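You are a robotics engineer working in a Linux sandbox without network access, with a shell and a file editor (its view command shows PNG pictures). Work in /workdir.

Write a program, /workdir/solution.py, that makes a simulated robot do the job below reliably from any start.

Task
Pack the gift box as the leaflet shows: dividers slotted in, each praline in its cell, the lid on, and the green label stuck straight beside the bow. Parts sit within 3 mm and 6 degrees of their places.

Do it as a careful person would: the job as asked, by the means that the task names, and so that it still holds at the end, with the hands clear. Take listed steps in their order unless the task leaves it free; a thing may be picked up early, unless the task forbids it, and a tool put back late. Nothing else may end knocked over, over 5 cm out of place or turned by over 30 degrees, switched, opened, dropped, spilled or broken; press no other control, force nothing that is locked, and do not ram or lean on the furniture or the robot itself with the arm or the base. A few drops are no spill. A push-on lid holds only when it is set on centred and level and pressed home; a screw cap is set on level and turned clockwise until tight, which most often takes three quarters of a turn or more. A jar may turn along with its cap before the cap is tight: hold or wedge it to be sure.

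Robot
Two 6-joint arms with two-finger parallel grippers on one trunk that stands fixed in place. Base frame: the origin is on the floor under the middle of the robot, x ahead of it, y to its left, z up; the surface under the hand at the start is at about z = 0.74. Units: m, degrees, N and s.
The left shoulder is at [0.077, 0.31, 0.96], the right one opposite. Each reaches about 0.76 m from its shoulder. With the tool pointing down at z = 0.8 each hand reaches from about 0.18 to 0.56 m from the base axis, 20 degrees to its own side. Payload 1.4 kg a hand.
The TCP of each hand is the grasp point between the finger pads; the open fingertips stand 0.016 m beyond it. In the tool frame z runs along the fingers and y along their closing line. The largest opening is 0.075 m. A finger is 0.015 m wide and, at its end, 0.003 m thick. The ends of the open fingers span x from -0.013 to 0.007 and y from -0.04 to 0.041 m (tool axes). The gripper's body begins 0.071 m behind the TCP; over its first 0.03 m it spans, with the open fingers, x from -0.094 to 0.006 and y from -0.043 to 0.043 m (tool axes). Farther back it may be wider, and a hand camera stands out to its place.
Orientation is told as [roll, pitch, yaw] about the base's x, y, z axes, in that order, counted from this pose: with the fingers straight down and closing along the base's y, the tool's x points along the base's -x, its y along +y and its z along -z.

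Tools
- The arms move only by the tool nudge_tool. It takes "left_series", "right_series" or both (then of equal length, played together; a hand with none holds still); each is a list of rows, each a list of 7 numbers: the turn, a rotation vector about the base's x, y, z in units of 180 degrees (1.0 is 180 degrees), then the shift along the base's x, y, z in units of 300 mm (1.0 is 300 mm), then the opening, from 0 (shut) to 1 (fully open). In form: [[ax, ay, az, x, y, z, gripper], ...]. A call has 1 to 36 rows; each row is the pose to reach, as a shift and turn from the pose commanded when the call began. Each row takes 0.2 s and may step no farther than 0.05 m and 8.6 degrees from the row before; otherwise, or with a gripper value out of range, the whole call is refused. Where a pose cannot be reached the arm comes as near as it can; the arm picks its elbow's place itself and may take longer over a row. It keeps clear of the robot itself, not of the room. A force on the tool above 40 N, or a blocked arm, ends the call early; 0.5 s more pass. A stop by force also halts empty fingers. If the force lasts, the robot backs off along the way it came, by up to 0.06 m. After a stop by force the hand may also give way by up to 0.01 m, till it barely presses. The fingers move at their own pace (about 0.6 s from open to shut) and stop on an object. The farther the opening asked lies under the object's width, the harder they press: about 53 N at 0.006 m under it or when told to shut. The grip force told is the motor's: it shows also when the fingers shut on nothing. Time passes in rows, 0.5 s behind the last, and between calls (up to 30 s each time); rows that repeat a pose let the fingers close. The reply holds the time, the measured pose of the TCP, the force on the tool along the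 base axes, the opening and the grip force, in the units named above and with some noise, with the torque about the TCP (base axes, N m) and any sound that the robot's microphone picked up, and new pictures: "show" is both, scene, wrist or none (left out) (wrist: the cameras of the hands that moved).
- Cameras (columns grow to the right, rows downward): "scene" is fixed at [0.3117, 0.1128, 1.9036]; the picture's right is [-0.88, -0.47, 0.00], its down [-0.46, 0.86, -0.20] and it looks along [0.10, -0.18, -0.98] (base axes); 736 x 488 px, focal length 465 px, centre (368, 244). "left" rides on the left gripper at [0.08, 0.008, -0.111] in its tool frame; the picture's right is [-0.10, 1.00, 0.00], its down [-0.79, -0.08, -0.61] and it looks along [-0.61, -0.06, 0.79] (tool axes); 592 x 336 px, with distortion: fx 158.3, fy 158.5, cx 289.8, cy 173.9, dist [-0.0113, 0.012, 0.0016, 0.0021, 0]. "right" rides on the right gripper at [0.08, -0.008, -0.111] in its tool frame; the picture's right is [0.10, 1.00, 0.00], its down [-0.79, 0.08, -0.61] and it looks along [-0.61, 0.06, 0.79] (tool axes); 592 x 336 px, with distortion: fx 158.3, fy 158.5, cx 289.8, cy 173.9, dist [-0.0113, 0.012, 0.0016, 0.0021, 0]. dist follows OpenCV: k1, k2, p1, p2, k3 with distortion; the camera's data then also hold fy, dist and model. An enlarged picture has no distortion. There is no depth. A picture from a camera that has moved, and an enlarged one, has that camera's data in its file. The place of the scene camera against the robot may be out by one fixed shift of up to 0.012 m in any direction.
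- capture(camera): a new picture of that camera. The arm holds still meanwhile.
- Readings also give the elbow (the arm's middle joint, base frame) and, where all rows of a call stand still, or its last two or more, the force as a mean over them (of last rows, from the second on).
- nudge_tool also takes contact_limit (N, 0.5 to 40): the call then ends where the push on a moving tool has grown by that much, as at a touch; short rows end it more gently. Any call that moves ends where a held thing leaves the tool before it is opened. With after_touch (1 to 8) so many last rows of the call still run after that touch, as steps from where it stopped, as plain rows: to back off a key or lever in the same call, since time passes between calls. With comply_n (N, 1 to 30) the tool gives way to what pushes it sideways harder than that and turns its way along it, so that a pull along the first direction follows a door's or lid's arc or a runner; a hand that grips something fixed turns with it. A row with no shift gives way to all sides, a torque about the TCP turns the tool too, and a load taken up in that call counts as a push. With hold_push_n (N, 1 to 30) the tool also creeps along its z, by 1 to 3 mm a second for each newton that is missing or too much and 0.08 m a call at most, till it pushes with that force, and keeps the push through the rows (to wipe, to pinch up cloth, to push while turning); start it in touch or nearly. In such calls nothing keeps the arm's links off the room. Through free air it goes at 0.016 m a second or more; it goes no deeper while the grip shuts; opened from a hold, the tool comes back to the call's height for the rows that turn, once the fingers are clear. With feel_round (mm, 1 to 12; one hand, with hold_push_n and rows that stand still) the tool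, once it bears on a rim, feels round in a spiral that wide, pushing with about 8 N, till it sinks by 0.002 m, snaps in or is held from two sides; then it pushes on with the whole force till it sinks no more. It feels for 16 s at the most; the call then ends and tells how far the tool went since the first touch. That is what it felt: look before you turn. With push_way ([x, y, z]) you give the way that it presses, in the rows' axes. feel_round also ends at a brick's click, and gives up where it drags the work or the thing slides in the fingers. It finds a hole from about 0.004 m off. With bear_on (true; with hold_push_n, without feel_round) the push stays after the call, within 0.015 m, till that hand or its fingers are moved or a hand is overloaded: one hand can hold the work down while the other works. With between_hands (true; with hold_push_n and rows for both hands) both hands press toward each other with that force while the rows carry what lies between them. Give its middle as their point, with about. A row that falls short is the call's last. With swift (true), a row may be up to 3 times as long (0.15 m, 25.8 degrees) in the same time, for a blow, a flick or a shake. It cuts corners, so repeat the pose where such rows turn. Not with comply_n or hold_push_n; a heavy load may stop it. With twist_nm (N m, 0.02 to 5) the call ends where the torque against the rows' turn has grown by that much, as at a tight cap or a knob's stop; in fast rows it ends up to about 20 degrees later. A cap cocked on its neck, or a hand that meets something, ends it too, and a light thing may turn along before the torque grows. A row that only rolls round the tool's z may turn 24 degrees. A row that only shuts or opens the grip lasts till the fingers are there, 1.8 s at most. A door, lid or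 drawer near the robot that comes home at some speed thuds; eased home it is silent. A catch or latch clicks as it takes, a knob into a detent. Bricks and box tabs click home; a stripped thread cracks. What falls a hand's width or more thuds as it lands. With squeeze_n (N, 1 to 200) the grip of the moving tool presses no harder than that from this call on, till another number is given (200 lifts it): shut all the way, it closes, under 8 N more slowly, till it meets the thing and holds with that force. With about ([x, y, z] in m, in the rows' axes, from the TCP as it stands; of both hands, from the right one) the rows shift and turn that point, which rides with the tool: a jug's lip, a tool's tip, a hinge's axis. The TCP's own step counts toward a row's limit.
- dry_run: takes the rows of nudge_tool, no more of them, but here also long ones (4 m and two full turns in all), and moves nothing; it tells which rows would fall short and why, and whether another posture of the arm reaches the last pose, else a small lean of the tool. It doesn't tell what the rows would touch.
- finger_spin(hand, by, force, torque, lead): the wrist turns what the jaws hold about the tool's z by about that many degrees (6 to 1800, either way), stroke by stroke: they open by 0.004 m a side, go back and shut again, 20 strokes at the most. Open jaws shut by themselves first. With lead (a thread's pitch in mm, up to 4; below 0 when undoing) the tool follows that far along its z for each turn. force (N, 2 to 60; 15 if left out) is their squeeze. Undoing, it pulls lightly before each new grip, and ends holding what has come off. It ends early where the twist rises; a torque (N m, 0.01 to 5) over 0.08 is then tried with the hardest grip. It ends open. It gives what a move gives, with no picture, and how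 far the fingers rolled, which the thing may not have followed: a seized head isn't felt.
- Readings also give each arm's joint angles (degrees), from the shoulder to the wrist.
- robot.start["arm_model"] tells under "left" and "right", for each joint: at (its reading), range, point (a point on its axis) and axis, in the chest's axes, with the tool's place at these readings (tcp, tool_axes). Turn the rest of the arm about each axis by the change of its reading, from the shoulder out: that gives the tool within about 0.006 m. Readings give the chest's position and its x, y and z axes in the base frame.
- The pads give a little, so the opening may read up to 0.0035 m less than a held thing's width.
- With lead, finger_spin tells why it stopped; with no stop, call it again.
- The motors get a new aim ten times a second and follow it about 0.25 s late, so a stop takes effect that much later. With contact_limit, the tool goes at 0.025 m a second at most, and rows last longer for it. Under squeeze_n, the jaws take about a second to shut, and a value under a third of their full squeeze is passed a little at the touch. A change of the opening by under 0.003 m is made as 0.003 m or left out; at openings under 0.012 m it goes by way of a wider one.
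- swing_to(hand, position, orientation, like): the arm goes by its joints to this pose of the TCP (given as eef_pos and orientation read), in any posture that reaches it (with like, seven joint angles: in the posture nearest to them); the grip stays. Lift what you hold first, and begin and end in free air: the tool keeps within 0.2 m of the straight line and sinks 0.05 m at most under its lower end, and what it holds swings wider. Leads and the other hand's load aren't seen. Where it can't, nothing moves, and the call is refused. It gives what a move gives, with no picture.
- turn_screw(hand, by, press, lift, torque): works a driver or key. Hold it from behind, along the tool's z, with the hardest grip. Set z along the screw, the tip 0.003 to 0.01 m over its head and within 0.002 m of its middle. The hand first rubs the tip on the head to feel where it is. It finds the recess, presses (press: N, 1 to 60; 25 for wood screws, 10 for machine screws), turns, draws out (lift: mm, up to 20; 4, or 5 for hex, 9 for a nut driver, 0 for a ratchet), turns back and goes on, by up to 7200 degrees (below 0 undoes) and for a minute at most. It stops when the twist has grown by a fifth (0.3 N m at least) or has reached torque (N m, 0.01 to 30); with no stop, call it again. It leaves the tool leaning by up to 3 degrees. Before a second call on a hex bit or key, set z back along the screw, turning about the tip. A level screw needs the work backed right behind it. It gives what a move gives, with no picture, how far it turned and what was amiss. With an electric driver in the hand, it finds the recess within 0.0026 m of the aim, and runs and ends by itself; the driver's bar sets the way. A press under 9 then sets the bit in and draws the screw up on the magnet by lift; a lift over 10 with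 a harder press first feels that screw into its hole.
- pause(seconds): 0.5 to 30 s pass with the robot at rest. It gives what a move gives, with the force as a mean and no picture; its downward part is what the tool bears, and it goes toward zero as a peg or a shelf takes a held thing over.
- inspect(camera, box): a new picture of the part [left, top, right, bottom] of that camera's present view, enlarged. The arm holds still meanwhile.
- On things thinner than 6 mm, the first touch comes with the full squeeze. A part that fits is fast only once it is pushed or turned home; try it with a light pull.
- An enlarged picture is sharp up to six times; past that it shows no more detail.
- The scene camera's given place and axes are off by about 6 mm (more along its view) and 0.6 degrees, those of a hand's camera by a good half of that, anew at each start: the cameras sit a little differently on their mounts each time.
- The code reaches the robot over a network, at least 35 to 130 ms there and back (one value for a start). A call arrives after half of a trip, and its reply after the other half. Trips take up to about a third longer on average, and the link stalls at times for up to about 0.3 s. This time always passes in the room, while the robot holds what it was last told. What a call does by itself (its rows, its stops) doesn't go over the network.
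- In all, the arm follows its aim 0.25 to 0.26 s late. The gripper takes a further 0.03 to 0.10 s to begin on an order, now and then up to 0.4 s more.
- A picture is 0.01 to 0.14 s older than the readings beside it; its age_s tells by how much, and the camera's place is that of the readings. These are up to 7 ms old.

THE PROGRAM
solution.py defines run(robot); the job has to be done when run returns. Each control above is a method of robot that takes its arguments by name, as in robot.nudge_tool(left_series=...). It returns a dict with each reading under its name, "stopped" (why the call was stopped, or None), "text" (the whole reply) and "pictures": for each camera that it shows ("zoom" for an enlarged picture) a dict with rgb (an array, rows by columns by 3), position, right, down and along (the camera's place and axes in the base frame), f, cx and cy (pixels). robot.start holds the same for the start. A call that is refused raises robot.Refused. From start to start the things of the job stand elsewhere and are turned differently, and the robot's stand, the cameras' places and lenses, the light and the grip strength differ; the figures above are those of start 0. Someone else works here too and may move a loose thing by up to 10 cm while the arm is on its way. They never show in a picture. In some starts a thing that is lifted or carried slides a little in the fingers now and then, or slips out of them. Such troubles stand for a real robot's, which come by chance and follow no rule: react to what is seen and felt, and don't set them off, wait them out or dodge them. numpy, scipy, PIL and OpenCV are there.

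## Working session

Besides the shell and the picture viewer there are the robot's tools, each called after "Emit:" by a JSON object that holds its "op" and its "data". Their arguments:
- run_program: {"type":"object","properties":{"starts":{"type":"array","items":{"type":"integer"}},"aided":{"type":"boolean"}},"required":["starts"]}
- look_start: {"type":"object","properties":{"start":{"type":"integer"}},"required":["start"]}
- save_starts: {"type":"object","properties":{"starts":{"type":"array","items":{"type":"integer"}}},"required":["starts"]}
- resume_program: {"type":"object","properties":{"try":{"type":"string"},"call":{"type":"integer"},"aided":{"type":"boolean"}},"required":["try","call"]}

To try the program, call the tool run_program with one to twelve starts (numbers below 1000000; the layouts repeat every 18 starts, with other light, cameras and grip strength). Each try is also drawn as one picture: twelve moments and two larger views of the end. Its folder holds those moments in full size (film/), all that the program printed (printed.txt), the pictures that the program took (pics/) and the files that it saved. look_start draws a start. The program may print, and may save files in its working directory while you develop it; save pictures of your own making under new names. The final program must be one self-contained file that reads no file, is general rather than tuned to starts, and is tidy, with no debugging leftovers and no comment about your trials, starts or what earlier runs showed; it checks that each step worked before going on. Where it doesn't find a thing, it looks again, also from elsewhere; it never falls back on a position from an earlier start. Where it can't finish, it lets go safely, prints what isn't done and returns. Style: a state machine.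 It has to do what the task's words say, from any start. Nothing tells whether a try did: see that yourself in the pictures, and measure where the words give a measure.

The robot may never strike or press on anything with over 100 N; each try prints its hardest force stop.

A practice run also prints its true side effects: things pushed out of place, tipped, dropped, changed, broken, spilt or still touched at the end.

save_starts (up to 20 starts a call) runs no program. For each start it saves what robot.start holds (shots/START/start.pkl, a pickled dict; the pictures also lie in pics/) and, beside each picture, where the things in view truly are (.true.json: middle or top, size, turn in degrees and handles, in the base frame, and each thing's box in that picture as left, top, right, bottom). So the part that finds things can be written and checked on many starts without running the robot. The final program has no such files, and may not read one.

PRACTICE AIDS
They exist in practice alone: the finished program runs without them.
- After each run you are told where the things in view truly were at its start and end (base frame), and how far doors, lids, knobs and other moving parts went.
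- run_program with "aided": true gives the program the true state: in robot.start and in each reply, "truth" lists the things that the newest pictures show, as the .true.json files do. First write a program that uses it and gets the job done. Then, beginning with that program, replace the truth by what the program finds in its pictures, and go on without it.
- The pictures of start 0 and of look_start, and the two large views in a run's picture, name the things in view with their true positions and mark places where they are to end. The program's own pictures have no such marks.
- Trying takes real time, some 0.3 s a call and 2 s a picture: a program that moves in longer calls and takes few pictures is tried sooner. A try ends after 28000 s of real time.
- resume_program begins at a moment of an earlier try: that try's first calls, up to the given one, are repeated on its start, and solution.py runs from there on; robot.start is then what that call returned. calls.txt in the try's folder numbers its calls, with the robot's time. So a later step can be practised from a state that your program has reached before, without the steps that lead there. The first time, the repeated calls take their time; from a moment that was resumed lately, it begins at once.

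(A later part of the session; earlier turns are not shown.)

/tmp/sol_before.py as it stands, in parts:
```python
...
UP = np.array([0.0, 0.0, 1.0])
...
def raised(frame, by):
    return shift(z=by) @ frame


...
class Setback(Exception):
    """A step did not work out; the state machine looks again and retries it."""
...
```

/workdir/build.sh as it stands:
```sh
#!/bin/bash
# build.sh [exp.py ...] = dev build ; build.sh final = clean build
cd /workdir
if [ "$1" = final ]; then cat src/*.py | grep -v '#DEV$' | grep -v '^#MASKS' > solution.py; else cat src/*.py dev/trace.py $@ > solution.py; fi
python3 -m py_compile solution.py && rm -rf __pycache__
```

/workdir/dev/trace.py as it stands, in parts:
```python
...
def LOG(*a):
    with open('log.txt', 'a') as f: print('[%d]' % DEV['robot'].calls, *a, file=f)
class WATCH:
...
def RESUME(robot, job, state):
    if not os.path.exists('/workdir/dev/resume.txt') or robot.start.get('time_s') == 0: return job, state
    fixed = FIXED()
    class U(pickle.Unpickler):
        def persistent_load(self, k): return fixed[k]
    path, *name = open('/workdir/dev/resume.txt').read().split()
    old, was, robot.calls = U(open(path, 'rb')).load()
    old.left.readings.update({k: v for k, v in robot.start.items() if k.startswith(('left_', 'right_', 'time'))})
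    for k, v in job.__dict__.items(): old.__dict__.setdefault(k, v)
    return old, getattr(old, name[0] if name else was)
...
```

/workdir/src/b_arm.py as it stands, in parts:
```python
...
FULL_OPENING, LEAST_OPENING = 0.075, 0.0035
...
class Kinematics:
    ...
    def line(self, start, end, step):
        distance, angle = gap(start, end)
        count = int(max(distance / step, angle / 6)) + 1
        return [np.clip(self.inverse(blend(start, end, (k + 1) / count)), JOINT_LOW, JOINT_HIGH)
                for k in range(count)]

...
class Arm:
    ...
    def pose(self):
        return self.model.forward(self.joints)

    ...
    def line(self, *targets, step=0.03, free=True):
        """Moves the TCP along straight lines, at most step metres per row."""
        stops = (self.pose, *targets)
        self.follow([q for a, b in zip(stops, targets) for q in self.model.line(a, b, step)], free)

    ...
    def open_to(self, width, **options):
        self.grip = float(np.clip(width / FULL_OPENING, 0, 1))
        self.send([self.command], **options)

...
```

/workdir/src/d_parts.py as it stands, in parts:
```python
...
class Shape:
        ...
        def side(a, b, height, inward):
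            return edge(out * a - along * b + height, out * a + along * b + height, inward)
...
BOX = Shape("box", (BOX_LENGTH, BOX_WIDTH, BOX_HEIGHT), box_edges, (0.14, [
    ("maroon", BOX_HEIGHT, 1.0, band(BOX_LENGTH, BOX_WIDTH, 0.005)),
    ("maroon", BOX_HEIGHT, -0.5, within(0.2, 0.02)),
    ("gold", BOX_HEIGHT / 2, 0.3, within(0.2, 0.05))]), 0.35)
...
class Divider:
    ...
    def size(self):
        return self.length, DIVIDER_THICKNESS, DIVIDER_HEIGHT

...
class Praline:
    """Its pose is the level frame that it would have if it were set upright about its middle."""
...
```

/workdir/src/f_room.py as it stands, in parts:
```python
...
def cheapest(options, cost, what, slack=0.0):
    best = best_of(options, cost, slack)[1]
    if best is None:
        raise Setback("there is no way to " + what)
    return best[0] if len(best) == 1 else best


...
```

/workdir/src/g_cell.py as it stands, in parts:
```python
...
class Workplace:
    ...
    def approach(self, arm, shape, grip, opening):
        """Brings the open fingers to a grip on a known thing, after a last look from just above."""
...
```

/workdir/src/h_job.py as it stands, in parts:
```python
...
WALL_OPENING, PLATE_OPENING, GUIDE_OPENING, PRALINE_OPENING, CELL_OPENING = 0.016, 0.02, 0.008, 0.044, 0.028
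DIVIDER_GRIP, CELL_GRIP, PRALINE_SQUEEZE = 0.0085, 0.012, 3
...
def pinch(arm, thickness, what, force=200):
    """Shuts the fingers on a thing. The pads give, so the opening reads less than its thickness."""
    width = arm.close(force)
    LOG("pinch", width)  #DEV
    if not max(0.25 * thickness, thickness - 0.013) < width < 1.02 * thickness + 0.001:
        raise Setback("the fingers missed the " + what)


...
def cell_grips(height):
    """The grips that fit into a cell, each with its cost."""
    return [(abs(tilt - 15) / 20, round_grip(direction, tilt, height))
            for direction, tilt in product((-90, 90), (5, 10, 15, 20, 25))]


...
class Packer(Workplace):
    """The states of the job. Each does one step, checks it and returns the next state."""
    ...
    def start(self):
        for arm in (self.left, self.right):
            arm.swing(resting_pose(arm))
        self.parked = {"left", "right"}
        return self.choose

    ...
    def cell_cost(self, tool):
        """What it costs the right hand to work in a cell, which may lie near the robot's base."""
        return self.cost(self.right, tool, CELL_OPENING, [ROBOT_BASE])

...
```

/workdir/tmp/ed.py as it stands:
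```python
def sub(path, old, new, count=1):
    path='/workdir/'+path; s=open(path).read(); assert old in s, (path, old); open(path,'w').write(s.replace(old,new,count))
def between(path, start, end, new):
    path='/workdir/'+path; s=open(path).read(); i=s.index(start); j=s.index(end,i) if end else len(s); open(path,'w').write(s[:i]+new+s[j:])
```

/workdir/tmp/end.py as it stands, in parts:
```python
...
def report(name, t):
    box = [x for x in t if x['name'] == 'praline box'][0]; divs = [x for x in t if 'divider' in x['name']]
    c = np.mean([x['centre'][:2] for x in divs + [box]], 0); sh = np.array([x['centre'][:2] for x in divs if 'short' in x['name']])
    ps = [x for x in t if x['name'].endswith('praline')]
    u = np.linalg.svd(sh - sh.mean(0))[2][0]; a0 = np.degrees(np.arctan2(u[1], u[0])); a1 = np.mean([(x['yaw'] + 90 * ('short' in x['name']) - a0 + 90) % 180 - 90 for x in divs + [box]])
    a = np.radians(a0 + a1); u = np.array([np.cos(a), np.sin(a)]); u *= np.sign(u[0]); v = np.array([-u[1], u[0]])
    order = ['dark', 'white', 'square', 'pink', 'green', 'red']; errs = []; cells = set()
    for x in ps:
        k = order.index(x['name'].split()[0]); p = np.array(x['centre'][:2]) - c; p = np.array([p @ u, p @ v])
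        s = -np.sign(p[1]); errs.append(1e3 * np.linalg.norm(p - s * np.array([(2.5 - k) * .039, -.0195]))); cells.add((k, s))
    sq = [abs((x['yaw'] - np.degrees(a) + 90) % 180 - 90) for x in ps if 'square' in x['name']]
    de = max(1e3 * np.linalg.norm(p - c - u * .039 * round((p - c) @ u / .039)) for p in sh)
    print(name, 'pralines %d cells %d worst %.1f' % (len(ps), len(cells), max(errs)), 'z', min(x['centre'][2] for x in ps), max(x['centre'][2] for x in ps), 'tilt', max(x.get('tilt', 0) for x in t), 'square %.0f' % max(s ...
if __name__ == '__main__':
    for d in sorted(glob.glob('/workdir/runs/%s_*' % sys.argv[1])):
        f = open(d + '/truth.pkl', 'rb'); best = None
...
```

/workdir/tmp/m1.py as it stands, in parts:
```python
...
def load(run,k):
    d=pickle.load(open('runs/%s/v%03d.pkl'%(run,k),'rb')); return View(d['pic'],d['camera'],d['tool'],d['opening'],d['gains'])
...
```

```bash
cd /workdir; sed -n '/^class Kind/,/^CELLS/p' src/d_parts.py | grep -v "^$" | tail -75; cat > tmp/c1.py <<'E'
import glob,re,sys
for d in sorted(sum((glob.glob('runs/%s_start*'%r) for r in sys.argv[1:]),[])):
    L=open(d+'/log.txt').read().splitlines(); last=None; cur=None
    for l in L:
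        m=re.match(r'\[(\d+)\] check (.*?) (\[.*?\])(.*)',l)
        if m:
            v=eval(m[3])
            if cur and cur['pinch']: print(d[-3:],cur['k'],last[0][:6],last[1][:2],last[1][5],'z',cur['z'],'w',cur['pinch'],'LEFT' if cur['left'] else '','->',v[:2],v[5])
            cur=None; last=(m[2],v)
        if 'STATE centre_praline' in l: cur=dict(k=l.split()[0],pinch=None,z=None,left=0)
        if cur:
            if '] pinch' in l: cur['pinch']=l.split()[-1]
            if 'in cell' in l: cur['z']=eval(l.split('in cell')[1])[2]
            if 'left the tool' in l: cur['left']=1
E
python tmp/c1.py 074 080 081
```

```text
        slight = [rot_z(way) @ rot_y(18) for way in range(0, 360, 60)]
        steep = [rot_z(way) @ rot_y(lean) for lean in (90, 45)[:1 + on_gold] for way in range(0, 360, 30)]
        good = 0.75 if on_gold else 0.9
        for leans, doubt, margin in ((slight, good, 0.04), (steep, good, 0.08), ([rot_y(180)], 0.75, 0.08)):
            if best.share < doubt:
                fit = max((self.fit(view, middle @ lean @ inv(MIDDLE), (0.01, 0.01, 0.008, 8, 8, spin),
                                    yaws[:1] if abs(lean[2, 2]) < 0.1 else yaws, on_gold) for lean in leans),
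                          key=lambda fit: fit.merit)
                best = fit if fit.merit > best.merit + margin else best
        return self.oriented(view, best)
    def oriented(self, view, fit):
        """Turns a fit so that the nut or the stripes lie as they show; the outline does not tell that."""
        half = shift(z=self.body[:, 2].max() / 2)
        away, facing = sorted((fit.pose, fit.pose @ half @ rot_x(180) @ inv(half)),
                              key=lambda frame: apply(inv(frame), view.camera[:3, 3])[2])
        x, y = np.meshgrid(*[np.linspace(-1, 1, 33)] * 2)
        def top(image, frame, radius):
            points = np.stack([radius * x, radius * y, np.full_like(x, 0.0208)], -1)
            return view.sample(image, view.project(apply(frame, points)))
        if self.nut and tilt_of(fit.pose) > STEADY_LEAN:
            fit.pose = facing if top(view.mask("brown"), facing, 0.003).mean() > 0.2 else away
        elif self.period > self.flats:
            light = top(view.light, facing, 0.008)
            across, along = (light.mean(axis).std() / light.mean() for axis in (1, 0))
            fit.pose = away if max(across, along) < 0.06 else facing @ rot_z(90 * (across > along))
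        return fit
    def fit(self, view, guess, spread, yaws=(0,), on_gold=False):
        """Fits the patch of colour first and the exact outline then. A nut on top serves as the patch."""
        by_nut = self.nut and tilt_of(guess) < STEADY_LEAN
        colours = ("not gold", "gold") if on_gold else (self.colour, "not " + self.colour)
        def patch(eye):
            if by_nut:
                return [(outline(NUT, eye, 0.0005), "brown", "not brown")]
            return [(outline(self.body, eye, 0.001), *colours)]
        def exact(eye):
            rim = outline(self.body, eye, 0.001), "any", "any" if on_gold or self.nut else colours[1]
            return [rim] + patch(eye) if by_nut else [rim]
        size = view.focal / norm(guess[:3, 3] - view.camera[:3, 3])
        reaches = [max(2.0, reach * size) for reach in (0.007, 0.004, 0.002, 0.001)]
        rough = max((track(view, patch, guess @ rot_z(yaw), spread, reaches, None, self.roughness) for yaw in yaws),
                    key=lambda fit: fit.share)
        fit = track(view, exact, at(guess[:3, 3], rough.pose), spread, (reaches[-1], 3, 2), rough.pose, self.roughness)
        fit.share = min(fit.share, 3 * rough.share)
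        fit.merit = fit.share + rough.share / 2
        return fit
KINDS = (Kind("dark dome", "dark", DOME * 0.989, drift=0.0003),
         Kind("white nut", "ivory", turned(((12.8, 0), (13.5, 16.2), (12.3, 18))), nut=True),
         Kind("square milk", "milk", rounded_block(0.0247, 0.02, 0.002), 90, 180),
         Kind("pink fluted", "pink", DOME, roughness=0.0008, drift=0.0009),
         Kind("green pistachio", "green", turned(((14.6, 0), (14.6, 16.5), (11.75, 20.6)), 6), 60, 60),
         Kind("red dome", "red", DOME * 0.984, drift=0.0006))
@dataclass(eq=False)
class Praline:
    """Its pose is the level frame that it would have if it were set upright about its middle."""
    kind: Kind
    pose: np.ndarray = None
    lean: np.ndarray = field(default_factory=lambda: np.eye(4))
    staged: bool = False
    size = (0.029, 0.029, 0.022)
    def lay(self, frame):
        """Takes over the true frame of the praline."""
        tip = unit(np.cross(frame[:3, 2], UP)) * tilt_of(frame)
        self.pose = level(at(apply(frame, MIDDLE[:3, 3]), pose(turn=tip) @ frame)) @ inv(MIDDLE)
        self.lean = inv(self.pose) @ frame if tilt_of(frame) > 7 else np.eye(4)
        return self
    @property
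    def toppled(self):
        return tilt_of(self.lean) > STEADY_LEAN
    def directions(self, radial):
        """The ways, in its pose's axes, in which the hand may face to grip it squarely."""
        if self.toppled:
            return heading(self.lean[:3, 2]) + np.arange(0, 360, 90)
        return np.arange(90, 450, self.kind.flats) if self.kind.flats else radial + np.arange(-90, 91, 15)
# The leaflet's back row from left to right, then its front row; places are in the box's frame.
CELLS = ([Praline(kind, shift((k - 2.5) * PITCH, PITCH / 2, FLOOR)) for k, kind in enumerate(KINDS)]
528 [286] dark d [1.7, -1.4] 0.0 z -0.0 w 0.0227  -> [0.8, -0.0] 0.0
533 [327] red do [-1.1, 2.2] 179.7 z -0.8 w 0.0222  -> [-1.1, -0.6] 179.6
534 [624] green  [-0.9, 2.2] 0.2 z 0.6 w 0.0241  -> [-0.7, -1.2] -0.2
536 [335] pink f [-1.1, 1.6] -0.0 z 0.8 w 0.0221  -> [0.1, -0.3] 0.0
538 [263] dark d [1.5, -1.4] -0.0 z 0.6 w 0.0222  -> [0.2, -0.8] -0.0
538 [306] square [-1.4, 1.4] -179.9 z 1.1 w 0.0243  -> [-0.3, -0.3] 0.2
597 [269] dark d [1.4, -1.6] -0.0 z 0.6 w 0.0221  -> [1.4, 1.1] -0.0
597 [542] square [-1.1, -1.6] 0.6 z 1.0 w 0.0234  -> [0.5, -0.3] -0.7
539 [613] pink f [0.1, -2.5] -0.0 z 0.4 w 0.0222  -> [-0.9, 0.3] -0.0
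540 [625] green  [0.8, -2.9] 0.0 z 0.8 w 0.0238  -> [0.8, -1.1] -0.5
542 [647] white  [1.6, -1.0] -0.0 z 0.3 w 0.0257  -> [-0.6, -0.0] -0.0
544 [291] dark d [0.6, -1.8] 0.0 z 0.7 w 0.0222  -> [1.3, -0.2] 0.0
544 [472] dark d [-1.2, 1.5] -0.0 z 0.4 w 0.0221  -> [-0.4, 0.0] -0.0
546 [615] green  [0.9, -1.8] -1.7 z 1.2 w 0.0234  -> [0.5, -1.6] -0.1
547 [412] white  [0.5, -2.4] -0.0 z -4.6 w 0.0261  -> [-0.2, -0.9] -0.0
548 [423] white  [0.2, -1.9] -0.0 z 0.7 w 0.026  -> [-0.9, -0.5] -0.0
550 [472] square [1.2, -1.6] 0.0 z 0.5 w 0.0224  -> [0.7, -0.3] -0.1
615 [374] white  [0.5, -2.7] -0.0 z -1.2 w 0.0261  -> [0.8, -0.8] -0.0
541 [392] white  [-0.3, -2.6] -0.0 z 0.9 w 0.026  -> [0.2, -0.7] 0.0
552 [333] dark d [1.4, -2.3] -0.0 z -0.3 w 0.0223  -> [0.4, 0.7] 0.0
552 [596] green  [-1.5, 1.9] -1.4 z -0.3 w 0.023  -> [-0.4, 1.0] -0.3
554 [319] dark d [1.5, -1.3] 0.0 z 0.4 w 0.0223  -> [1.1, -0.0] 0.0
554 [393] red do [-0.9, 3.2] -180.0 z 0.7 w 0.0229  -> [0.2, -0.4] -0.2
555 [447] green  [-0.2, 2.3] -0.8 z 0.8 w 0.0243  -> [0.7, -0.4] -0.1
555 [646] green  [1.4, -1.8] 0.3 z 0.7 w 0.023  -> [-0.0, -0.6] 1.5
556 [266] dark d [0.9, -2.0] 0.0 z 3.5 w 0.0205 LEFT -> [0.8, -4.5] 0.0
556 [284] dark d [0.8, -4.5] 0.0 z 3.0 w 0.0224  -> [1.7, -3.2] 0.0
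556 [301] dark d [1.7, -3.2] 0.0 z 3.5 w 0.0182 LEFT -> [3.4, -4.3] 0.0
556 [320] dark d [3.4, -4.3] 0.0 z 3.5 w 0.0205 LEFT -> [2.0, -4.9] 0.0
556 [346] dark d [2.1, -4.9] 0.0 z 3.6 w 0.0205 LEFT -> [1.3, -5.6] 0.0
556 [373] dark d [1.3, -5.6] 0.0 z 1.1 w 0.0214  -> [1.6, -1.0] 0.0
556 [424] square [-2.2, 1.9] -0.1 z 0.6 w 0.0227  -> [-0.1, 0.0] 0.0
556 [568] green  [-0.7, 1.9] -0.8 z 0.7 w 0.0243  -> [0.2, -0.3] -0.0
557 [288] dark d [2.0, -1.3] 0.0 z 3.3 w 0.0224 LEFT -> [1.4, -3.5] 0.0
557 [311] dark d [1.4, -3.5] 0.0 z 3.0 w 0.0223  -> [1.1, -2.5] 0.0
557 [328] dark d [1.1, -2.5] 0.0 z 0.0 w 0.0216  -> [0.7, -0.2] 0.0
557 [660] green  [1.8, -0.7] 0.6 z 1.1 w 0.0242  -> [-0.2, -1.1] 0.1
558 [295] dark d [2.0, -1.1] 0.0 z 3.4 w 0.0219  -> [2.9, -1.9] 0.0
558 [313] dark d [2.9, -1.9] 0.0 z 3.5 w 0.0225  -> [2.4, -3.0] 0.0
558 [333] dark d [2.4, -3.0] 0.0 z 3.6 w 0.0207  -> [2.4, -3.0] 0.0
558 [354] dark d [2.4, -3.0] 0.0 z 3.5 w 0.0207 LEFT -> [1.4, -4.5] 0.0
558 [385] dark d [1.5, -4.6] 0.0 z 3.6 w 0.0225  -> [1.2, -0.1] 0.0
559 [645] green  [0.6, -2.0] 0.1 z -0.5 w 0.0238  -> [-0.8, -1.6] -0.2
560 [431] white  [0.3, -2.0] 0.0 z 0.8 w 0.0263  -> [0.6, -1.1] 0.0
```

```bash
cd /workdir; python - <<'E'
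exec(open('tmp/ed.py').read())
between('src/h_job.py','        frame = cell.pose @ pose((np.clip(0.6 * off[0, 3]','        pinch(arm, Praline.size[0], "praline", PRALINE_SQUEEZE)\n        reached','''        aside = np.clip(0.6 * off[0, 3] - 0.0007 * end, -0.001, 0.001)
        # If a fingertip lands on a divider, the hand tries again a little to either side.
        for step in np.copysign(0.0013, aside) * np.array([0, -1, 1]):
            frame = cell.pose @ pose((aside + step, off[1, 3], 0), UP * turn)
            grip = cheapest(cell_grips(CELL_GRIP + 0.0015), lambda grip: self.cell_cost(self.known[BOX] @ frame @ grip),
                            "reach into a cell")
            self.approach(arm, BOX, frame @ grip, CELL_OPENING - 0.002 * abs(end))
            LOG("cell height", (arm.pose - self.known[BOX] @ frame @ grip)[2, 3] * 1e3, step, arm.opening)  #DEV
            if (arm.pose - self.known[BOX] @ frame @ grip)[2, 3] < 0.002:
                break
        else:
            raise Setback("the fingers do not get into the cell")
''')
E
sed -n '/def pinch_in_cell/,/def centre_praline/p' src/h_job.py; ./build.sh; sed -n '/def settle/,/def ease/p' src/b_arm.py
python - <<'E'
import pickle,numpy as np,sys
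sys.argv=['x']; s=open('/workdir/tmp/end.py').read().replace("    sq = ","    print([(x['name'][:5],round(e,1)) for x,e in zip(ps,errs)])\n    sq = ").replace("errs.append(1e3 * np.linalg.norm(p - s * np.array([(2.5 - k) * .039, -.0195])))","errs.append(float(1e3 * np.linalg.norm(p - s * np.array([(2.5 - k) * .039, -.0195])))); print((-1e3*(p - s * np.array([(2.5 - k) * .039, -.0195]))).round(1),end=' ')").replace("'/workdir/runs/%s_*' % sys.argv[1]","'/workdir/runs/081_start559'"); exec(s)
E
grep -n "STATE centre" runs/081_start55[678]/log.txt | cut -c1-90
```

```text
    def pinch_in_cell(self, off):
        """Takes the praline that is being checked by its top. Returns the tool's pose in its frame."""
        arm, cell = self.right, self.unchecked[0]
        turn = wrap(yaw_of(off), cell.kind.flats) if cell.kind.flats else 0
        # The end walls are higher than the dividers and leave the fingers less room.
        end = np.trunc(cell.pose[0, 3] / (2 * PITCH))
        aside = np.clip(0.6 * off[0, 3] - 0.0007 * end, -0.001, 0.001)
        # If a fingertip lands on a divider, the hand tries again a little to either side.
        for step in np.copysign(0.0013, aside) * np.array([0, -1, 1]):
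            frame = cell.pose @ pose((aside + step, off[1, 3], 0), UP * turn)
            grip = cheapest(cell_grips(CELL_GRIP + 0.0015), lambda grip: self.cell_cost(self.known[BOX] @ frame @ grip),
                            "reach into a cell")
            self.approach(arm, BOX, frame @ grip, CELL_OPENING - 0.002 * abs(end))
            LOG("cell height", (arm.pose - self.known[BOX] @ frame @ grip)[2, 3] * 1e3, step, arm.opening)  #DEV
            if (arm.pose - self.known[BOX] @ frame @ grip)[2, 3] < 0.002:
                break
        else:
            raise Setback("the fingers do not get into the cell")
        pinch(arm, Praline.size[0], "praline", PRALINE_SQUEEZE)
        reached = inv(self.known[BOX] @ frame) @ arm.pose
        LOG("in cell", V(reached @ inv(grip)))  #DEV
        return at((grip[0, 3], *reached[1:3, 3]), grip)

    def centre_praline(self, off):
    def settle(self, target, sideways=0.0005, height=0.0015, tries=8):
        """Repeats small corrections, each with the smoothest joints that can make it, ever less strictly."""
        for count in range(tries):
            ease = 1 + max(count - 2, 0) / 3
            off = target[:3, 3] - self.pose[:3, 3]
            turn = rotation_vector(target @ inv(self.pose))
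            LOG("  settle", off * 1e3, turn)  #DEV
            if norm(turn[:2]) > 1.3 * ease or norm(off) > 0.008:
                self.line(target, step=0.01)
            elif max(abs(off[2]) / height, norm(off[:2]) / sideways, abs(turn[2]) / 0.3) > ease:
                smooth = self.model.nearest(target, self.joints, SMOOTH_JOINTS, 0.05)
                if abs(self.model.forward(smooth)[2, 3] - target[2, 3]) < height * ease:
                    self.follow([smooth])
                else:
                    self.creep(target)
            else:
                break

    def ease(self, target, tip):
[-0.1  0.1] [ 1.4 -0.7] [0.6 0.1] [-0.1  0.8] [-0.3  0.1] [ 0.3 -1.2] [0.1 0.3] [ 0.6 -2.7] [-0.3  0.7] [('dark ', 0.2), ('dark ', 1.5), ('white', 0.6), ('squar', 0.8), ('squar', 0.3), ('pink ', 1.2), ('pink ', 0.3), ('green', 2.8), ('red c', 0.7)]
559 pralines 9 cells 9 worst 2.8 z 0.754 0.756 tilt 0 square 0 div 0.6 z 0.753
runs/081_start556/log.txt:253:[266] STATE centre_praline 549.4 594
runs/081_start556/log.txt:272:[284] STATE centre_praline 584.3 633
runs/081_start556/log.txt:290:[301] STATE centre_praline 618.2 670
runs/081_start556/log.txt:310:[320] STATE centre_praline 654.2 712
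runs/081_start556/log.txt:330:[339] STATE centre_praline 691.0 751
runs/081_start556/log.txt:338:[346] STATE centre_praline 699.1 757
runs/081_start556/log.txt:359:[366] STATE centre_praline 737.2 798
runs/081_start556/log.txt:367:[373] STATE centre_praline 745.2 804
runs/081_start556/log.txt:424:[424] STATE centre_praline 848.6 902
runs/081_start556/log.txt:589:[568] STATE centre_praline 1148.7 1144
runs/081_start557/log.txt:275:[288] STATE centre_praline 598.3 591
runs/081_start557/log.txt:299:[311] STATE centre_praline 641.3 641
runs/081_start557/log.txt:317:[328] STATE centre_praline 675.4 675
runs/081_start557/log.txt:700:[660] STATE centre_praline 1367.9 1211
runs/081_start558/log.txt:280:[295] STATE centre_praline 624.3 620
runs/081_start558/log.txt:299:[313] STATE centre_praline 660.4 659
runs/081_start558/log.txt:320:[333] STATE centre_praline 699.6 703
runs/081_start558/log.txt:342:[354] STATE centre_praline 740.3 746
runs/081_start558/log.txt:367:[378] STATE centre_praline 784.1 793
runs/081_start558/log.txt:375:[385] STATE centre_praline 792.6 799
```

```bash
cd /workdir; python - <<'E'
exec(open('tmp/ed.py').read())
sub('dev/trace.py','''    path, *name = open('/workdir/dev/resume.txt').read().split()
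''','''    path, *name = min((l.split() for l in open('/workdir/dev/resume.txt') if l.strip()), key=lambda l: abs(U(open(l[0], 'rb')).load()[0].left.readings['time_s'] - robot.start['time_s']))
''')
E
cat > dev/exp_cell.py <<'E'
def take_praline(self): return None
Packer.take_praline = take_praline
E
printf '/workdir/runs/081_start556/ck266.pkl\n/workdir/runs/081_start558/ck295.pkl\n' > dev/resume.txt; ./build.sh dev/exp_cell.py; python - <<'E'
import pickle
f=open('/workdir/runs/081_start559/truth.pkl','rb')
while True:
    try: n,t=pickle.load(f)
    except EOFError: break
    if n>630: print(n,[x['centre'] for x in t if 'green' in x['name']],len(t))
E
rm -f runs/074_*/t*.jpg runs/080_*/t*.jpg
```

```text
631 [[0.285, -0.206, 0.755]] 16
632 [[0.285, -0.206, 0.755]] 16
633 [[0.285, -0.206, 0.755]] 16
634 [[0.285, -0.206, 0.755]] 16
635 [[0.285, -0.206, 0.755]] 16
636 [[0.285, -0.206, 0.755]] 16
637 [[0.285, -0.206, 0.755]] 16
638 [[0.285, -0.206, 0.755]] 16
639 [[0.285, -0.206, 0.755]] 16
640 [[0.285, -0.206, 0.755]] 16
641 [[0.285, -0.206, 0.755]] 16
642 [[0.285, -0.206, 0.755]] 16
643 [[0.285, -0.206, 0.755]] 16
644 [[0.285, -0.206, 0.755]] 16
645 [[0.285, -0.206, 0.755]] 16
646 [[0.285, -0.206, 0.755]] 16
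647 [[0.285, -0.206, 0.755]] 16
648 [[0.285, -0.206, 0.755]] 16
649 [[0.285, -0.206, 0.755]] 16
650 [[0.285, -0.206, 0.755]] 16
651 [[0.285, -0.206, 0.755]] 16
652 [[0.285, -0.206, 0.755]] 16
653 [[0.285, -0.206, 0.755]] 16
654 [[0.285, -0.206, 0.755]] 16
655 [[0.285, -0.206, 0.755]] 16
656 [[0.285, -0.206, 0.755]] 16
657 [[0.285, -0.206, 0.755]] 16
658 [[0.285, -0.206, 0.755]] 16
659 [[0.285, -0.206, 0.755]] 16
660 [[0.285, -0.206, 0.755]] 16
661 [[0.285, -0.206, 0.755]] 16
662 [[0.285, -0.206, 0.755]] 16
663 [[0.285, -0.206, 0.755]] 16
664 [[0.285, -0.206, 0.755]] 16
665 [[0.285, -0.206, 0.755]] 16
666 [[0.285, -0.206, 0.755]] 16
667 [[0.285, -0.206, 0.755]] 16
668 [[0.285, -0.206, 0.755]] 16
669 [[0.285, -0.206, 0.755]] 16
670 [[0.285, -0.206, 0.755]] 16
671 [[0.285, -0.206, 0.755]] 16
672 [[0.285, -0.206, 0.755]] 16
673 [[0.285, -0.206, 0.755]] 16
674 [[0.285, -0.206, 0.755]] 16
675 [[0.285, -0.206, 0.755]] 16
676 [[0.285, -0.206, 0.755]] 16
677 [[0.285, -0.206, 0.755]] 16
678 [[0.285, -0.206, 0.755]] 16
679 [[0.285, -0.206, 0.755]] 16
680 [[0.285, -0.206, 0.755]] 16
681 [[0.285, -0.206, 0.755]] 16
682 [[0.285, -0.206, 0.755]] 16
683 [[0.285, -0.206, 0.755]] 16
684 [[0.285, -0.206, 0.755]] 16
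685 [[0.285, -0.206, 0.755]] 16
686 [[0.285, -0.206, 0.755]] 16
687 [[0.285, -0.206, 0.755]] 16
688 [[0.285, -0.206, 0.755]] 16
689 [[0.285, -0.206, 0.755]] 16
690 [[0.285, -0.206, 0.755]] 16
691 [[0.285, -0.206, 0.755]] 16
692 [[0.285, -0.206, 0.755]] 16
693 [[0.285, -0.206, 0.755]] 16
694 [[0.285, -0.206, 0.755]] 16
695 [[0.285, -0.206, 0.755]] 16
696 [[0.285, -0.206, 0.755]] 16
697 [[0.285, -0.206, 0.755]] 16
698 [[0.285, -0.206, 0.755]] 16
699 [[0.285, -0.206, 0.755]] 16
700 [[0.285, -0.206, 0.755]] 16
701 [[0.285, -0.206, 0.755]] 16
702 [[0.285, -0.206, 0.755]] 16
703 [[0.285, -0.206, 0.755]] 16
704 [[0.285, -0.206, 0.755]] 16
705 [[0.285, -0.206, 0.755]] 16
706 [[0.285, -0.206, 0.755]] 16
707 [[0.285, -0.206, 0.755]] 16
708 [[0.285, -0.206, 0.755]] 16
709 [[0.285, -0.206, 0.755]] 16
710 [[0.285, -0.206, 0.755]] 16
711 [[0.285, -0.206, 0.755]] 16
712 [[0.285, -0.206, 0.755]] 16
713 [[0.285, -0.206, 0.755]] 16
714 [[0.285, -0.206, 0.755]] 16
715 [[0.285, -0.206, 0.755]] 16
716 [[0.285, -0.206, 0.755]] 16
717 [[0.285, -0.206, 0.755]] 16
718 [[0.285, -0.206, 0.755]] 16
719 [[0.285, -0.206, 0.755]] 16
720 [[0.285, -0.206, 0.755]] 16
721 [[0.285, -0.206, 0.755]] 16
722 [[0.285, -0.206, 0.755]] 16
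723 [[0.285, -0.206, 0.755]] 16
724 [[0.285, -0.206, 0.755]] 16
725 [[0.285, -0.206, 0.755]] 16
726 [[0.285, -0.206, 0.755]] 16
727 [[0.285, -0.206, 0.755]] 16
728 [[0.285, -0.206, 0.755]] 16
729 [[0.285, -0.206, 0.755]] 16
730 [[0.285, -0.206, 0.755]] 16
731 [[0.285, -0.206, 0.755]] 16
732 [[0.285, -0.206, 0.755]] 16
733 [[0.285, -0.206, 0.755]] 16
734 [[0.285, -0.206, 0.755]] 16
735 [[0.285, -0.206, 0.755]] 16
736 [[0.285, -0.206, 0.755]] 16
737 [[0.285, -0.206, 0.755]] 16
738 [[0.285, -0.206, 0.755]] 16
739 [[0.285, -0.206, 0.755]] 16
740 [[0.285, -0.206, 0.755]] 16
741 [[0.285, -0.206, 0.755]] 16
742 [[0.285, -0.206, 0.755]] 16
743 [[0.285, -0.206, 0.755]] 16
744 [[0.285, -0.205, 0.754]] 16
745 [[0.285, -0.205, 0.754]] 16
746 [[0.286, -0.205, 0.755]] 16
747 [[0.286, -0.205, 0.755]] 16
748 [[0.286, -0.205, 0.755]] 16
749 [[0.286, -0.205, 0.755]] 16
750 [[0.286, -0.205, 0.755]] 16
751 [[0.286, -0.205, 0.755]] 16
752 [[0.286, -0.205, 0.755]] 16
753 [[0.286, -0.205, 0.755]] 16
754 [[0.286, -0.204, 0.755]] 16
755 [[0.287, -0.204, 0.754]] 16
756 [[0.287, -0.204, 0.755]] 16
757 [[0.287, -0.204, 0.755]] 16
758 [[0.287, -0.204, 0.755]] 16
759 [[0.287, -0.204, 0.755]] 16
760 [[0.287, -0.204, 0.755]] 16
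761 [[0.287, -0.204, 0.755]] 16
762 [[0.287, -0.204, 0.755]] 16
763 [[0.287, -0.204, 0.755]] 16
764 [[0.287, -0.204, 0.755]] 16
765 [[0.287, -0.204, 0.755]] 16
766 [[0.287, -0.204, 0.755]] 16
767 [[0.287, -0.204, 0.755]] 16
768 [[0.287, -0.204, 0.755]] 16
769 [[0.287, -0.204, 0.755], [0.411, -0.206, 0.755]] 16
770 [[0.411, -0.206, 0.755]] 16
771 [[0.411, -0.206, 0.755]] 16
```

Emit:
{"op": "resume_program", "data": {"try": "081_start556", "call": 266, "aided": true}}

```text
start 556: the program crashed; ended at 550 s after 0 calls; force stops 0; side effects: none; picture: runs/082_start556/film.png
truly, at the start (base frame, m): praline box middle [0.408, -0.129, 0.756], turned 69.0 degrees; long divider middle [0.616, -0.45, 0.752], turned -103.0 degrees; short divider middle [0.557, -0.334, 0.752], turned -13.0 degrees; short divider middle [0.546, -0.383, 0.752], turned -13.0 degrees; short divider middle [0.535, -0.432, 0.752], turned -13.0 degrees; short divider middle [0.524, -0.48, 0.752], turned -13.0 degrees; short divider middle [0.513, -0.529, 0.752], turned -13.0 degrees; dark dome praline middle [0.317, 0.089, 0.751], turned -177.0 degrees; dark dome praline middle [0.409, 0.109, 0.751], turned 171.0 degrees; white nut praline middle [0.634, 0.258, 0.752], turned 169.0 degrees; white nut praline middle [0.602, 0.208, 0.754], turned -90.0 degrees; square milk praline middle [0.474, 0.34, 0.75], turned -159.0 degrees; square milk praline middle [0.483, 0.228, 0.755], turned 82.0 degrees; pink fluted praline middle [0.545, 0.152, 0.756], turned -90.0 degrees; pink fluted praline middle [0.553, 0.067, 0.755], turned -29.0 degrees; green pistachio praline middle [0.602, 0.152, 0.755], turned -90.0 degrees
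truly, at the end (base frame, m): praline box middle [0.365, -0.163, 0.756], turned -30.0 degrees; long divider middle [0.365, -0.163, 0.753], turned 150.0 degrees; short divider middle [0.433, -0.203, 0.753], turned 60.0 degrees; short divider middle [0.399, -0.183, 0.753], turned 60.0 degrees; short divider middle [0.366, -0.163, 0.753], turned 60.0 degrees; short divider middle [0.332, -0.143, 0.753], turned 60.0 degrees; short divider middle [0.298, -0.123, 0.752], turned 60.0 degrees; dark dome praline middle [0.44, -0.227, 0.756], turned -177.0 degrees; dark dome praline middle [0.409, 0.109, 0.751], turned 171.0 degrees; white nut praline middle [0.634, 0.258, 0.752], turned 169.0 degrees; white nut praline middle [0.602, 0.208, 0.754], turned -90.0 degrees; square milk praline middle [0.474, 0.34, 0.75], turned -159.0 degrees; square milk praline middle [0.483, 0.228, 0.755], turned 82.0 degrees; pink fluted praline middle [0.545, 0.152, 0.756], turned -90.0 degrees; pink fluted praline middle [0.553, 0.067, 0.755], turned -29.0 degrees; green pistachio praline middle [0.602, 0.152, 0.755], turned -90.0 degrees
Traceback (most recent call last):
  File "solution.py", line 2282, in run
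    state = state()
TypeError: Packer.centre_praline() missing 1 required positional argument: 'off'
```

Emit:
{"op": "resume_program", "data": {"try": "081_start558", "call": 295, "aided": true}}

```text
start 558: the program crashed; ended at 625 s after 0 calls; force stops 0; side effects: none; picture: runs/083_start558/film.png
truly, at the start (base frame, m): praline box middle [0.352, -0.109, 0.756], turned -53.0 degrees; long divider middle [0.544, -0.491, 0.752], turned -93.0 degrees; short divider middle [0.467, -0.386, 0.752], turned -3.0 degrees; short divider middle [0.464, -0.436, 0.752], turned -3.0 degrees; short divider middle [0.461, -0.486, 0.752], turned -3.0 degrees; short divider middle [0.458, -0.536, 0.752], turned -3.0 degrees; short divider middle [0.455, -0.586, 0.752], turned -3.0 degrees; dark dome praline middle [0.376, 0.103, 0.751], turned 37.0 degrees; dark dome praline middle [0.525, 0.045, 0.756], turned -93.0 degrees; white nut praline middle [0.628, 0.233, 0.754], turned 90.0 degrees; white nut praline middle [0.66, 0.162, 0.754], turned 39.0 degrees; square milk praline middle [0.435, 0.242, 0.75], turned 81.0 degrees; square milk praline middle [0.324, 0.145, 0.75], turned -130.0 degrees; pink fluted praline middle [0.582, 0.065, 0.756], turned 94.0 degrees; pink fluted praline middle [0.529, -0.089, 0.752], turned -64.0 degrees; green pistachio praline middle [0.642, 0.096, 0.755], turned -93.0 degrees
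truly, at the end (base frame, m): praline box middle [0.361, -0.162, 0.756], turned -31.0 degrees; long divider middle [0.361, -0.162, 0.753], turned 149.0 degrees; short divider middle [0.429, -0.202, 0.753], turned 59.0 degrees; short divider middle [0.394, -0.182, 0.753], turned 59.0 degrees; short divider middle [0.36, -0.162, 0.753], turned 59.0 degrees; short divider middle [0.327, -0.142, 0.753], turned 59.0 degrees; short divider middle [0.293, -0.122, 0.752], turned 59.0 degrees; dark dome praline middle [0.433, -0.227, 0.756], turned 22.0 degrees; dark dome praline middle [0.525, 0.045, 0.756], turned -93.0 degrees; white nut praline middle [0.628, 0.233, 0.754], turned 90.0 degrees; white nut praline middle [0.66, 0.162, 0.754], turned 39.0 degrees; square milk praline middle [0.435, 0.242, 0.75], turned 81.0 degrees; square milk praline middle [0.367, -0.19, 0.755], turned 148.0 degrees; pink fluted praline middle [0.582, 0.065, 0.756], turned 94.0 degrees; pink fluted praline middle [0.529, -0.089, 0.752], turned -64.0 degrees; green pistachio praline middle [0.642, 0.096, 0.755], turned -93.0 degrees
Traceback (most recent call last):
  File "solution.py", line 2282, in run
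    state = state()
TypeError: Packer.centre_praline() missing 1 required positional argument: 'off'
```

```bash
cd /workdir; printf '/workdir/runs/081_start556/ck266.pkl check_praline\n/workdir/runs/081_start558/ck295.pkl check_praline\n' > dev/resume.txt; python - <<'E'
import glob,re,numpy as np
from collections import defaultdict
np.set_printoptions(precision=2,suppress=True)
D=defaultdict(list); fin=[]
for d in sorted(sum((glob.glob('/workdir/runs/%s_start*'%r) for r in ('074','080','081')),[])):
    seen=defaultdict(int); L=open(d+'/log.txt').read().splitlines()
    for i,l in enumerate(L):
        m=re.match(r'\[(\d+)\] check (.*?) (\[.*?\]) ?(.*)',l)
        if m:
            v=np.array(eval(m[3])[:2]); ok='centre_praline' not in L[i+1] and 'lift' not in L[i+1]
            if ok: fin.append(np.linalg.norm(v))
            if m[4]: D[m[2][:5],min(seen[m[2]],1)].append(v-eval(m[4])[1])
            seen[m[2]]+=ok
for k in sorted(D): a=np.array(D[k]); print(k,len(a),a.mean(0),a.std(0),np.abs(a).max(0))
fin=np.array(fin); print(len(fin),[(t,round((fin>t).mean(),3)) for t in (1.3,1.5,1.6,1.7,1.9,2.1)])
E
```

```text
('dark ', 0) 57 [-0.15 -0.34] [0.34 0.57] [1.  1.4]
('dark ', 1) 37 [0.1  0.37] [0.31 0.56] [0.7 1.4]
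('green', 0) 24 [-0.12  0.13] [0.36 0.42] [0.7 0.9]
('green', 1) 13 [-0.2   0.16] [0.34 0.49] [0.7 1. ]
('pink ', 0) 35 [-0.07 -0.01] [0.31 0.43] [0.8 1.1]
('pink ', 1) 37 [ 0.12 -0.05] [0.32 0.38] [0.7 0.9]
('squar', 0) 36 [-0.44 -0.24] [0.37 0.4 ] [1.1 1. ]
('squar', 1) 38 [0.02 0.09] [0.5  0.33] [1.  1.1]
('white', 0) 39 [-0.17 -0.28] [0.33 0.47] [0.9 1.1]
('white', 1) 37 [0.01 0.26] [0.43 0.6 ] [1.1 1.3]
420 [(1.3, np.float64(0.286)), (1.5, np.float64(0.162)), (1.6, np.float64(0.112)), (1.7, np.float64(0.074)), (1.9, np.float64(0.007)), (2.1, np.float64(0.0))]
```

Emit:
{"op": "resume_program", "data": {"try": "081_start556", "call": 266, "aided": true}}

```text
start 556: the program ran to its end; ended at 667 s after 69 calls; force stops 0; side effects: none; picture: runs/084_start556/film.png
truly, at the start (base frame, m): praline box middle [0.408, -0.129, 0.756], turned 69.0 degrees; long divider middle [0.616, -0.45, 0.752], turned -103.0 degrees; short divider middle [0.557, -0.334, 0.752], turned -13.0 degrees; short divider middle [0.546, -0.383, 0.752], turned -13.0 degrees; short divider middle [0.535, -0.432, 0.752], turned -13.0 degrees; short divider middle [0.524, -0.48, 0.752], turned -13.0 degrees; short divider middle [0.513, -0.529, 0.752], turned -13.0 degrees; dark dome praline middle [0.317, 0.089, 0.751], turned -177.0 degrees; dark dome praline middle [0.409, 0.109, 0.751], turned 171.0 degrees; white nut praline middle [0.634, 0.258, 0.752], turned 169.0 degrees; white nut praline middle [0.602, 0.208, 0.754], turned -90.0 degrees; square milk praline middle [0.474, 0.34, 0.75], turned -159.0 degrees; square milk praline middle [0.483, 0.228, 0.755], turned 82.0 degrees; pink fluted praline middle [0.545, 0.152, 0.756], turned -90.0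 degrees; pink fluted praline middle [0.553, 0.067, 0.755], turned -29.0 degrees; green pistachio praline middle [0.602, 0.152, 0.755], turned -90.0 degrees
truly, at the end (base frame, m): praline box middle [0.367, -0.163, 0.756], turned -29.0 degrees; long divider middle [0.367, -0.163, 0.753], turned 151.0 degrees; short divider middle [0.436, -0.2, 0.753], turned 61.0 degrees; short divider middle [0.401, -0.182, 0.753], turned 61.0 degrees; short divider middle [0.368, -0.163, 0.753], turned 61.0 degrees; short divider middle [0.333, -0.144, 0.753], turned 61.0 degrees; short divider middle [0.299, -0.125, 0.752], turned 61.0 degrees; dark dome praline middle [0.443, -0.225, 0.756], turned -176.0 degrees; dark dome praline middle [0.409, 0.109, 0.751], turned 171.0 degrees; white nut praline middle [0.634, 0.258, 0.752], turned 169.0 degrees; white nut praline middle [0.602, 0.208, 0.754], turned -90.0 degrees; square milk praline middle [0.474, 0.34, 0.75], turned -159.0 degrees; square milk praline middle [0.483, 0.228, 0.755], turned 82.0 degrees; pink fluted praline middle [0.545, 0.152, 0.756], turned -90.0 degrees; pink fluted praline middle [0.553, 0.067, 0.755], turned -29.0 degrees; green pistachio praline middle [0.602, 0.152, 0.755], turned -90.0 degrees
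Not done: pack a white nut praline (2 times), pack a square milk praline (2 times), pack a pink fluted praline (2 times), pack a green pistachio praline (2 times), pack a red dome praline (2 times), pack a dark dome praline, put the lid on, stick the label on
```

Emit:
{"op": "resume_program", "data": {"try": "081_start558", "call": 295, "aided": true}}

```text
start 558: the program ran to its end; ended at 654 s after 15 calls; force stops 0; side effects: none; picture: runs/085_start558/film.png
truly, at the start (base frame, m): praline box middle [0.352, -0.109, 0.756], turned -53.0 degrees; long divider middle [0.544, -0.491, 0.752], turned -93.0 degrees; short divider middle [0.467, -0.386, 0.752], turned -3.0 degrees; short divider middle [0.464, -0.436, 0.752], turned -3.0 degrees; short divider middle [0.461, -0.486, 0.752], turned -3.0 degrees; short divider middle [0.458, -0.536, 0.752], turned -3.0 degrees; short divider middle [0.455, -0.586, 0.752], turned -3.0 degrees; dark dome praline middle [0.376, 0.103, 0.751], turned 37.0 degrees; dark dome praline middle [0.525, 0.045, 0.756], turned -93.0 degrees; white nut praline middle [0.628, 0.233, 0.754], turned 90.0 degrees; white nut praline middle [0.66, 0.162, 0.754], turned 39.0 degrees; square milk praline middle [0.435, 0.242, 0.75], turned 81.0 degrees; square milk praline middle [0.324, 0.145, 0.75], turned -130.0 degrees; pink fluted praline middle [0.582, 0.065, 0.756], turned 94.0 degrees; pink fluted praline middle [0.529, -0.089, 0.752], turned -64.0 degrees; green pistachio praline middle [0.642, 0.096, 0.755], turned -93.0 degrees
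truly, at the end (base frame, m): praline box middle [0.361, -0.162, 0.756], turned -31.0 degrees; long divider middle [0.36, -0.161, 0.753], turned 149.0 degrees; short divider middle [0.428, -0.202, 0.753], turned 59.0 degrees; short divider middle [0.394, -0.182, 0.753], turned 59.0 degrees; short divider middle [0.36, -0.162, 0.753], turned 59.0 degrees; short divider middle [0.327, -0.141, 0.753], turned 59.0 degrees; short divider middle [0.293, -0.122, 0.752], turned 59.0 degrees; dark dome praline middle [0.433, -0.228, 0.756], turned 21.0 degrees; dark dome praline middle [0.525, 0.045, 0.756], turned -93.0 degrees; white nut praline middle [0.628, 0.233, 0.754], turned 90.0 degrees; white nut praline middle [0.66, 0.162, 0.754], turned 39.0 degrees; square milk praline middle [0.435, 0.242, 0.75], turned 81.0 degrees; square milk praline middle [0.367, -0.19, 0.755], turned 148.0 degrees; pink fluted praline middle [0.582, 0.065, 0.756], turned 94.0 degrees; pink fluted praline middle [0.529, -0.089, 0.752], turned -64.0 degrees; green pistachio praline middle [0.642, 0.096, 0.755], turned -93.0 degrees
Not done: pack a white nut praline (2 times), pack a pink fluted praline (2 times), pack a green pistachio praline (2 times), pack a red dome praline (2 times), pack a square milk praline, pack a dark dome praline, put the lid on, stick the label on
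```

```bash
cd /workdir; grep -h "check \|cell height\|in cell\|pinch\|SETBACK" runs/084_*/log.txt runs/085_*/log.txt | cut -c1-150
```

```text
[269] check dark dome [0.9, -2.0, 1.1, 0.0, 0.0, 0.0] ('TRUE', [1.0, -0.8], 0, -27)
[277] cell height 3.0985181563973896 0.0 0.0269
[286] cell height 2.929083771601948 -0.0013 0.0269
[295] cell height 3.013355808410778 0.0013 0.0269
[295] SETBACK the fingers do not get into the cell
[302] check dark dome [1.2, -1.9, 1.0, 0.0, 0.0, 0.0] ('TRUE', [1.6, -1.2], 0, -28)
[310] cell height 2.6508077945635034 0.0 0.0269
[319] cell height 2.794268788872234 -0.0013 0.0269
[328] cell height 2.787658027418094 0.0013 0.0269
[328] SETBACK the fingers do not get into the cell
[335] check dark dome [1.3, -1.9, 1.0, 0.0, 0.0, 0.0] ('TRUE', [1.3, -1.0], 0, -28)
[298] check dark dome [2.2, -1.5, 0.6, 0.0, 0.0, 0.0] ('TRUE', [2.2, -0.2], 0, -8)
[303] cell height 0.9251058985468852 0.0 0.0243
[304] pinch 0.0222
[304] in cell [0.4, -0.1, 1.0, 0.2, -0.3, 0.1]
[310] check dark dome [1.6, 0.1, 0.2, 0.0, 0.0, 0.0] ('TRUE', [1.3, 0.8], 0, -8)
```

```bash
cd /workdir; python - <<'E'
exec(open('tmp/ed.py').read())
sub('src/h_job.py','''        for step in np.copysign(0.0013, aside) * np.array([0, -1, 1]):''','''        for step in np.copysign(0.001, aside) * np.array([0, -1, 1]):''')
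sub('src/h_job.py','''            self.approach(arm, BOX, frame @ grip, CELL_OPENING - 0.002 * abs(end))
''','''            # The fingers get to an exact opening only from a much wider one.
            arm.open_to(CELL_OPENING + 2 * LEAST_OPENING)
            self.approach(arm, BOX, frame @ grip, CELL_OPENING - 0.003 * abs(end) - abs(step) / 2)
''')
sub('src/h_job.py','''[2, 3] < 0.002:
                break
        else:
            raise Setback("the fingers do not get into the cell")''','''[2, 3] < 0.002:
                break
            arm.line(raised(arm.pose, 0.025), step=0.008)
        else:
            raise Setback("the fingers do not get into the cell")''')
E
grep -n "LEAST_OPENING =\|, LEAST_OPENING" src/*.py; sed -n '/def open_to/,/def close/p' src/b_arm.py; ./build.sh dev/exp_cell.py
```

```text
src/b_arm.py:5:FULL_OPENING, LEAST_OPENING = 0.075, 0.0035
    def open_to(self, width, **options):
        self.grip = float(np.clip(width / FULL_OPENING, 0, 1))
        self.send([self.command], **options)

    def close(self, force=200):
```

Emit:
{"op": "resume_program", "data": {"try": "081_start556", "call": 266, "aided": true}}

```text
start 556: the program ran to its end; ended at 583 s after 19 calls; force stops 0; side effects: none; picture: runs/086_start556/film.png
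truly, at the start (base frame, m): praline box middle [0.408, -0.129, 0.756], turned 69.0 degrees; long divider middle [0.616, -0.45, 0.752], turned -103.0 degrees; short divider middle [0.557, -0.334, 0.752], turned -13.0 degrees; short divider middle [0.546, -0.383, 0.752], turned -13.0 degrees; short divider middle [0.535, -0.432, 0.752], turned -13.0 degrees; short divider middle [0.524, -0.48, 0.752], turned -13.0 degrees; short divider middle [0.513, -0.529, 0.752], turned -13.0 degrees; dark dome praline middle [0.317, 0.089, 0.751], turned -177.0 degrees; dark dome praline middle [0.409, 0.109, 0.751], turned 171.0 degrees; white nut praline middle [0.634, 0.258, 0.752], turned 169.0 degrees; white nut praline middle [0.602, 0.208, 0.754], turned -90.0 degrees; square milk praline middle [0.474, 0.34, 0.75], turned -159.0 degrees; square milk praline middle [0.483, 0.228, 0.755], turned 82.0 degrees; pink fluted praline middle [0.545, 0.152, 0.756], turned -90.0 degrees; pink fluted praline middle [0.553, 0.067, 0.755], turned -29.0 degrees; green pistachio praline middle [0.602, 0.152, 0.755], turned -90.0 degrees
truly, at the end (base frame, m): praline box middle [0.365, -0.163, 0.756], turned -30.0 degrees; long divider middle [0.365, -0.163, 0.753], turned 150.0 degrees; short divider middle [0.433, -0.203, 0.753], turned 60.0 degrees; short divider middle [0.399, -0.183, 0.753], turned 60.0 degrees; short divider middle [0.366, -0.163, 0.753], turned 60.0 degrees; short divider middle [0.331, -0.143, 0.753], turned 60.0 degrees; short divider middle [0.298, -0.123, 0.752], turned 60.0 degrees; dark dome praline middle [0.438, -0.229, 0.756], turned -177.0 degrees; dark dome praline middle [0.409, 0.109, 0.751], turned 171.0 degrees; white nut praline middle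 [0.634, 0.258, 0.752], turned 169.0 degrees; white nut praline middle [0.602, 0.208, 0.754], turned -90.0 degrees; square milk praline middle [0.474, 0.34, 0.75], turned -159.0 degrees; square milk praline middle [0.483, 0.228, 0.755], turned 82.0 degrees; pink fluted praline middle [0.545, 0.152, 0.756], turned -90.0 degrees; pink fluted praline middle [0.553, 0.067, 0.755], turned -29.0 degrees; green pistachio praline middle [0.602, 0.152, 0.755], turned -90.0 degrees
Not done: pack a white nut praline (2 times), pack a square milk praline (2 times), pack a pink fluted praline (2 times), pack a green pistachio praline (2 times), pack a red dome praline (2 times), pack a dark dome praline, put the lid on, stick the label on
```

Emit:
{"op": "resume_program", "data": {"try": "081_start558", "call": 295, "aided": true}}

```text
start 558: the program ran to its end; ended at 654 s after 16 calls; force stops 0; side effects: none; picture: runs/087_start558/film.png
truly, at the start (base frame, m): praline box middle [0.352, -0.109, 0.756], turned -53.0 degrees; long divider middle [0.544, -0.491, 0.752], turned -93.0 degrees; short divider middle [0.467, -0.386, 0.752], turned -3.0 degrees; short divider middle [0.464, -0.436, 0.752], turned -3.0 degrees; short divider middle [0.461, -0.486, 0.752], turned -3.0 degrees; short divider middle [0.458, -0.536, 0.752], turned -3.0 degrees; short divider middle [0.455, -0.586, 0.752], turned -3.0 degrees; dark dome praline middle [0.376, 0.103, 0.751], turned 37.0 degrees; dark dome praline middle [0.525, 0.045, 0.756], turned -93.0 degrees; white nut praline middle [0.628, 0.233, 0.754], turned 90.0 degrees; white nut praline middle [0.66, 0.162, 0.754], turned 39.0 degrees; square milk praline middle [0.435, 0.242, 0.75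], turned 81.0 degrees; square milk praline middle [0.324, 0.145, 0.75], turned -130.0 degrees; pink fluted praline middle [0.582, 0.065, 0.756], turned 94.0 degrees; pink fluted praline middle [0.529, -0.089, 0.752], turned -64.0 degrees; green pistachio praline middle [0.642, 0.096, 0.755], turned -93.0 degrees
truly, at the end (base frame, m): praline box middle [0.361, -0.162, 0.756], turned -31.0 degrees; long divider middle [0.361, -0.162, 0.753], turned 149.0 degrees; short divider middle [0.429, -0.202, 0.753], turned 59.0 degrees; short divider middle [0.394, -0.182, 0.753], turned 59.0 degrees; short divider middle [0.36, -0.162, 0.753], turned 59.0 degrees; short divider middle [0.327, -0.142, 0.753], turned 59.0 degrees; short divider middle [0.293, -0.122, 0.752], turned 59.0 degrees; dark dome praline middle [0.433, -0.228, 0.756], turned 21.0 degrees; dark dome praline middle [0.525, 0.045, 0.756], turned -93.0 degrees; white nut praline middle [0.628, 0.233, 0.754], turned 90.0 degrees; white nut praline middle [0.66, 0.162, 0.754], turned 39.0 degrees; square milk praline middle [0.435, 0.242, 0.75], turned 81.0 degrees; square milk praline middle [0.367, -0.19, 0.755], turned 148.0 degrees; pink fluted praline middle [0.582, 0.065, 0.756], turned 94.0 degrees; pink fluted praline middle [0.529, -0.089, 0.752], turned -64.0 degrees; green pistachio praline middle [0.642, 0.096, 0.755], turned -93.0 degrees
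Not done: pack a white nut praline (2 times), pack a pink fluted praline (2 times), pack a green pistachio praline (2 times), pack a red dome praline (2 times), pack a square milk praline, pack a dark dome praline, put the lid on, stick the label on
```

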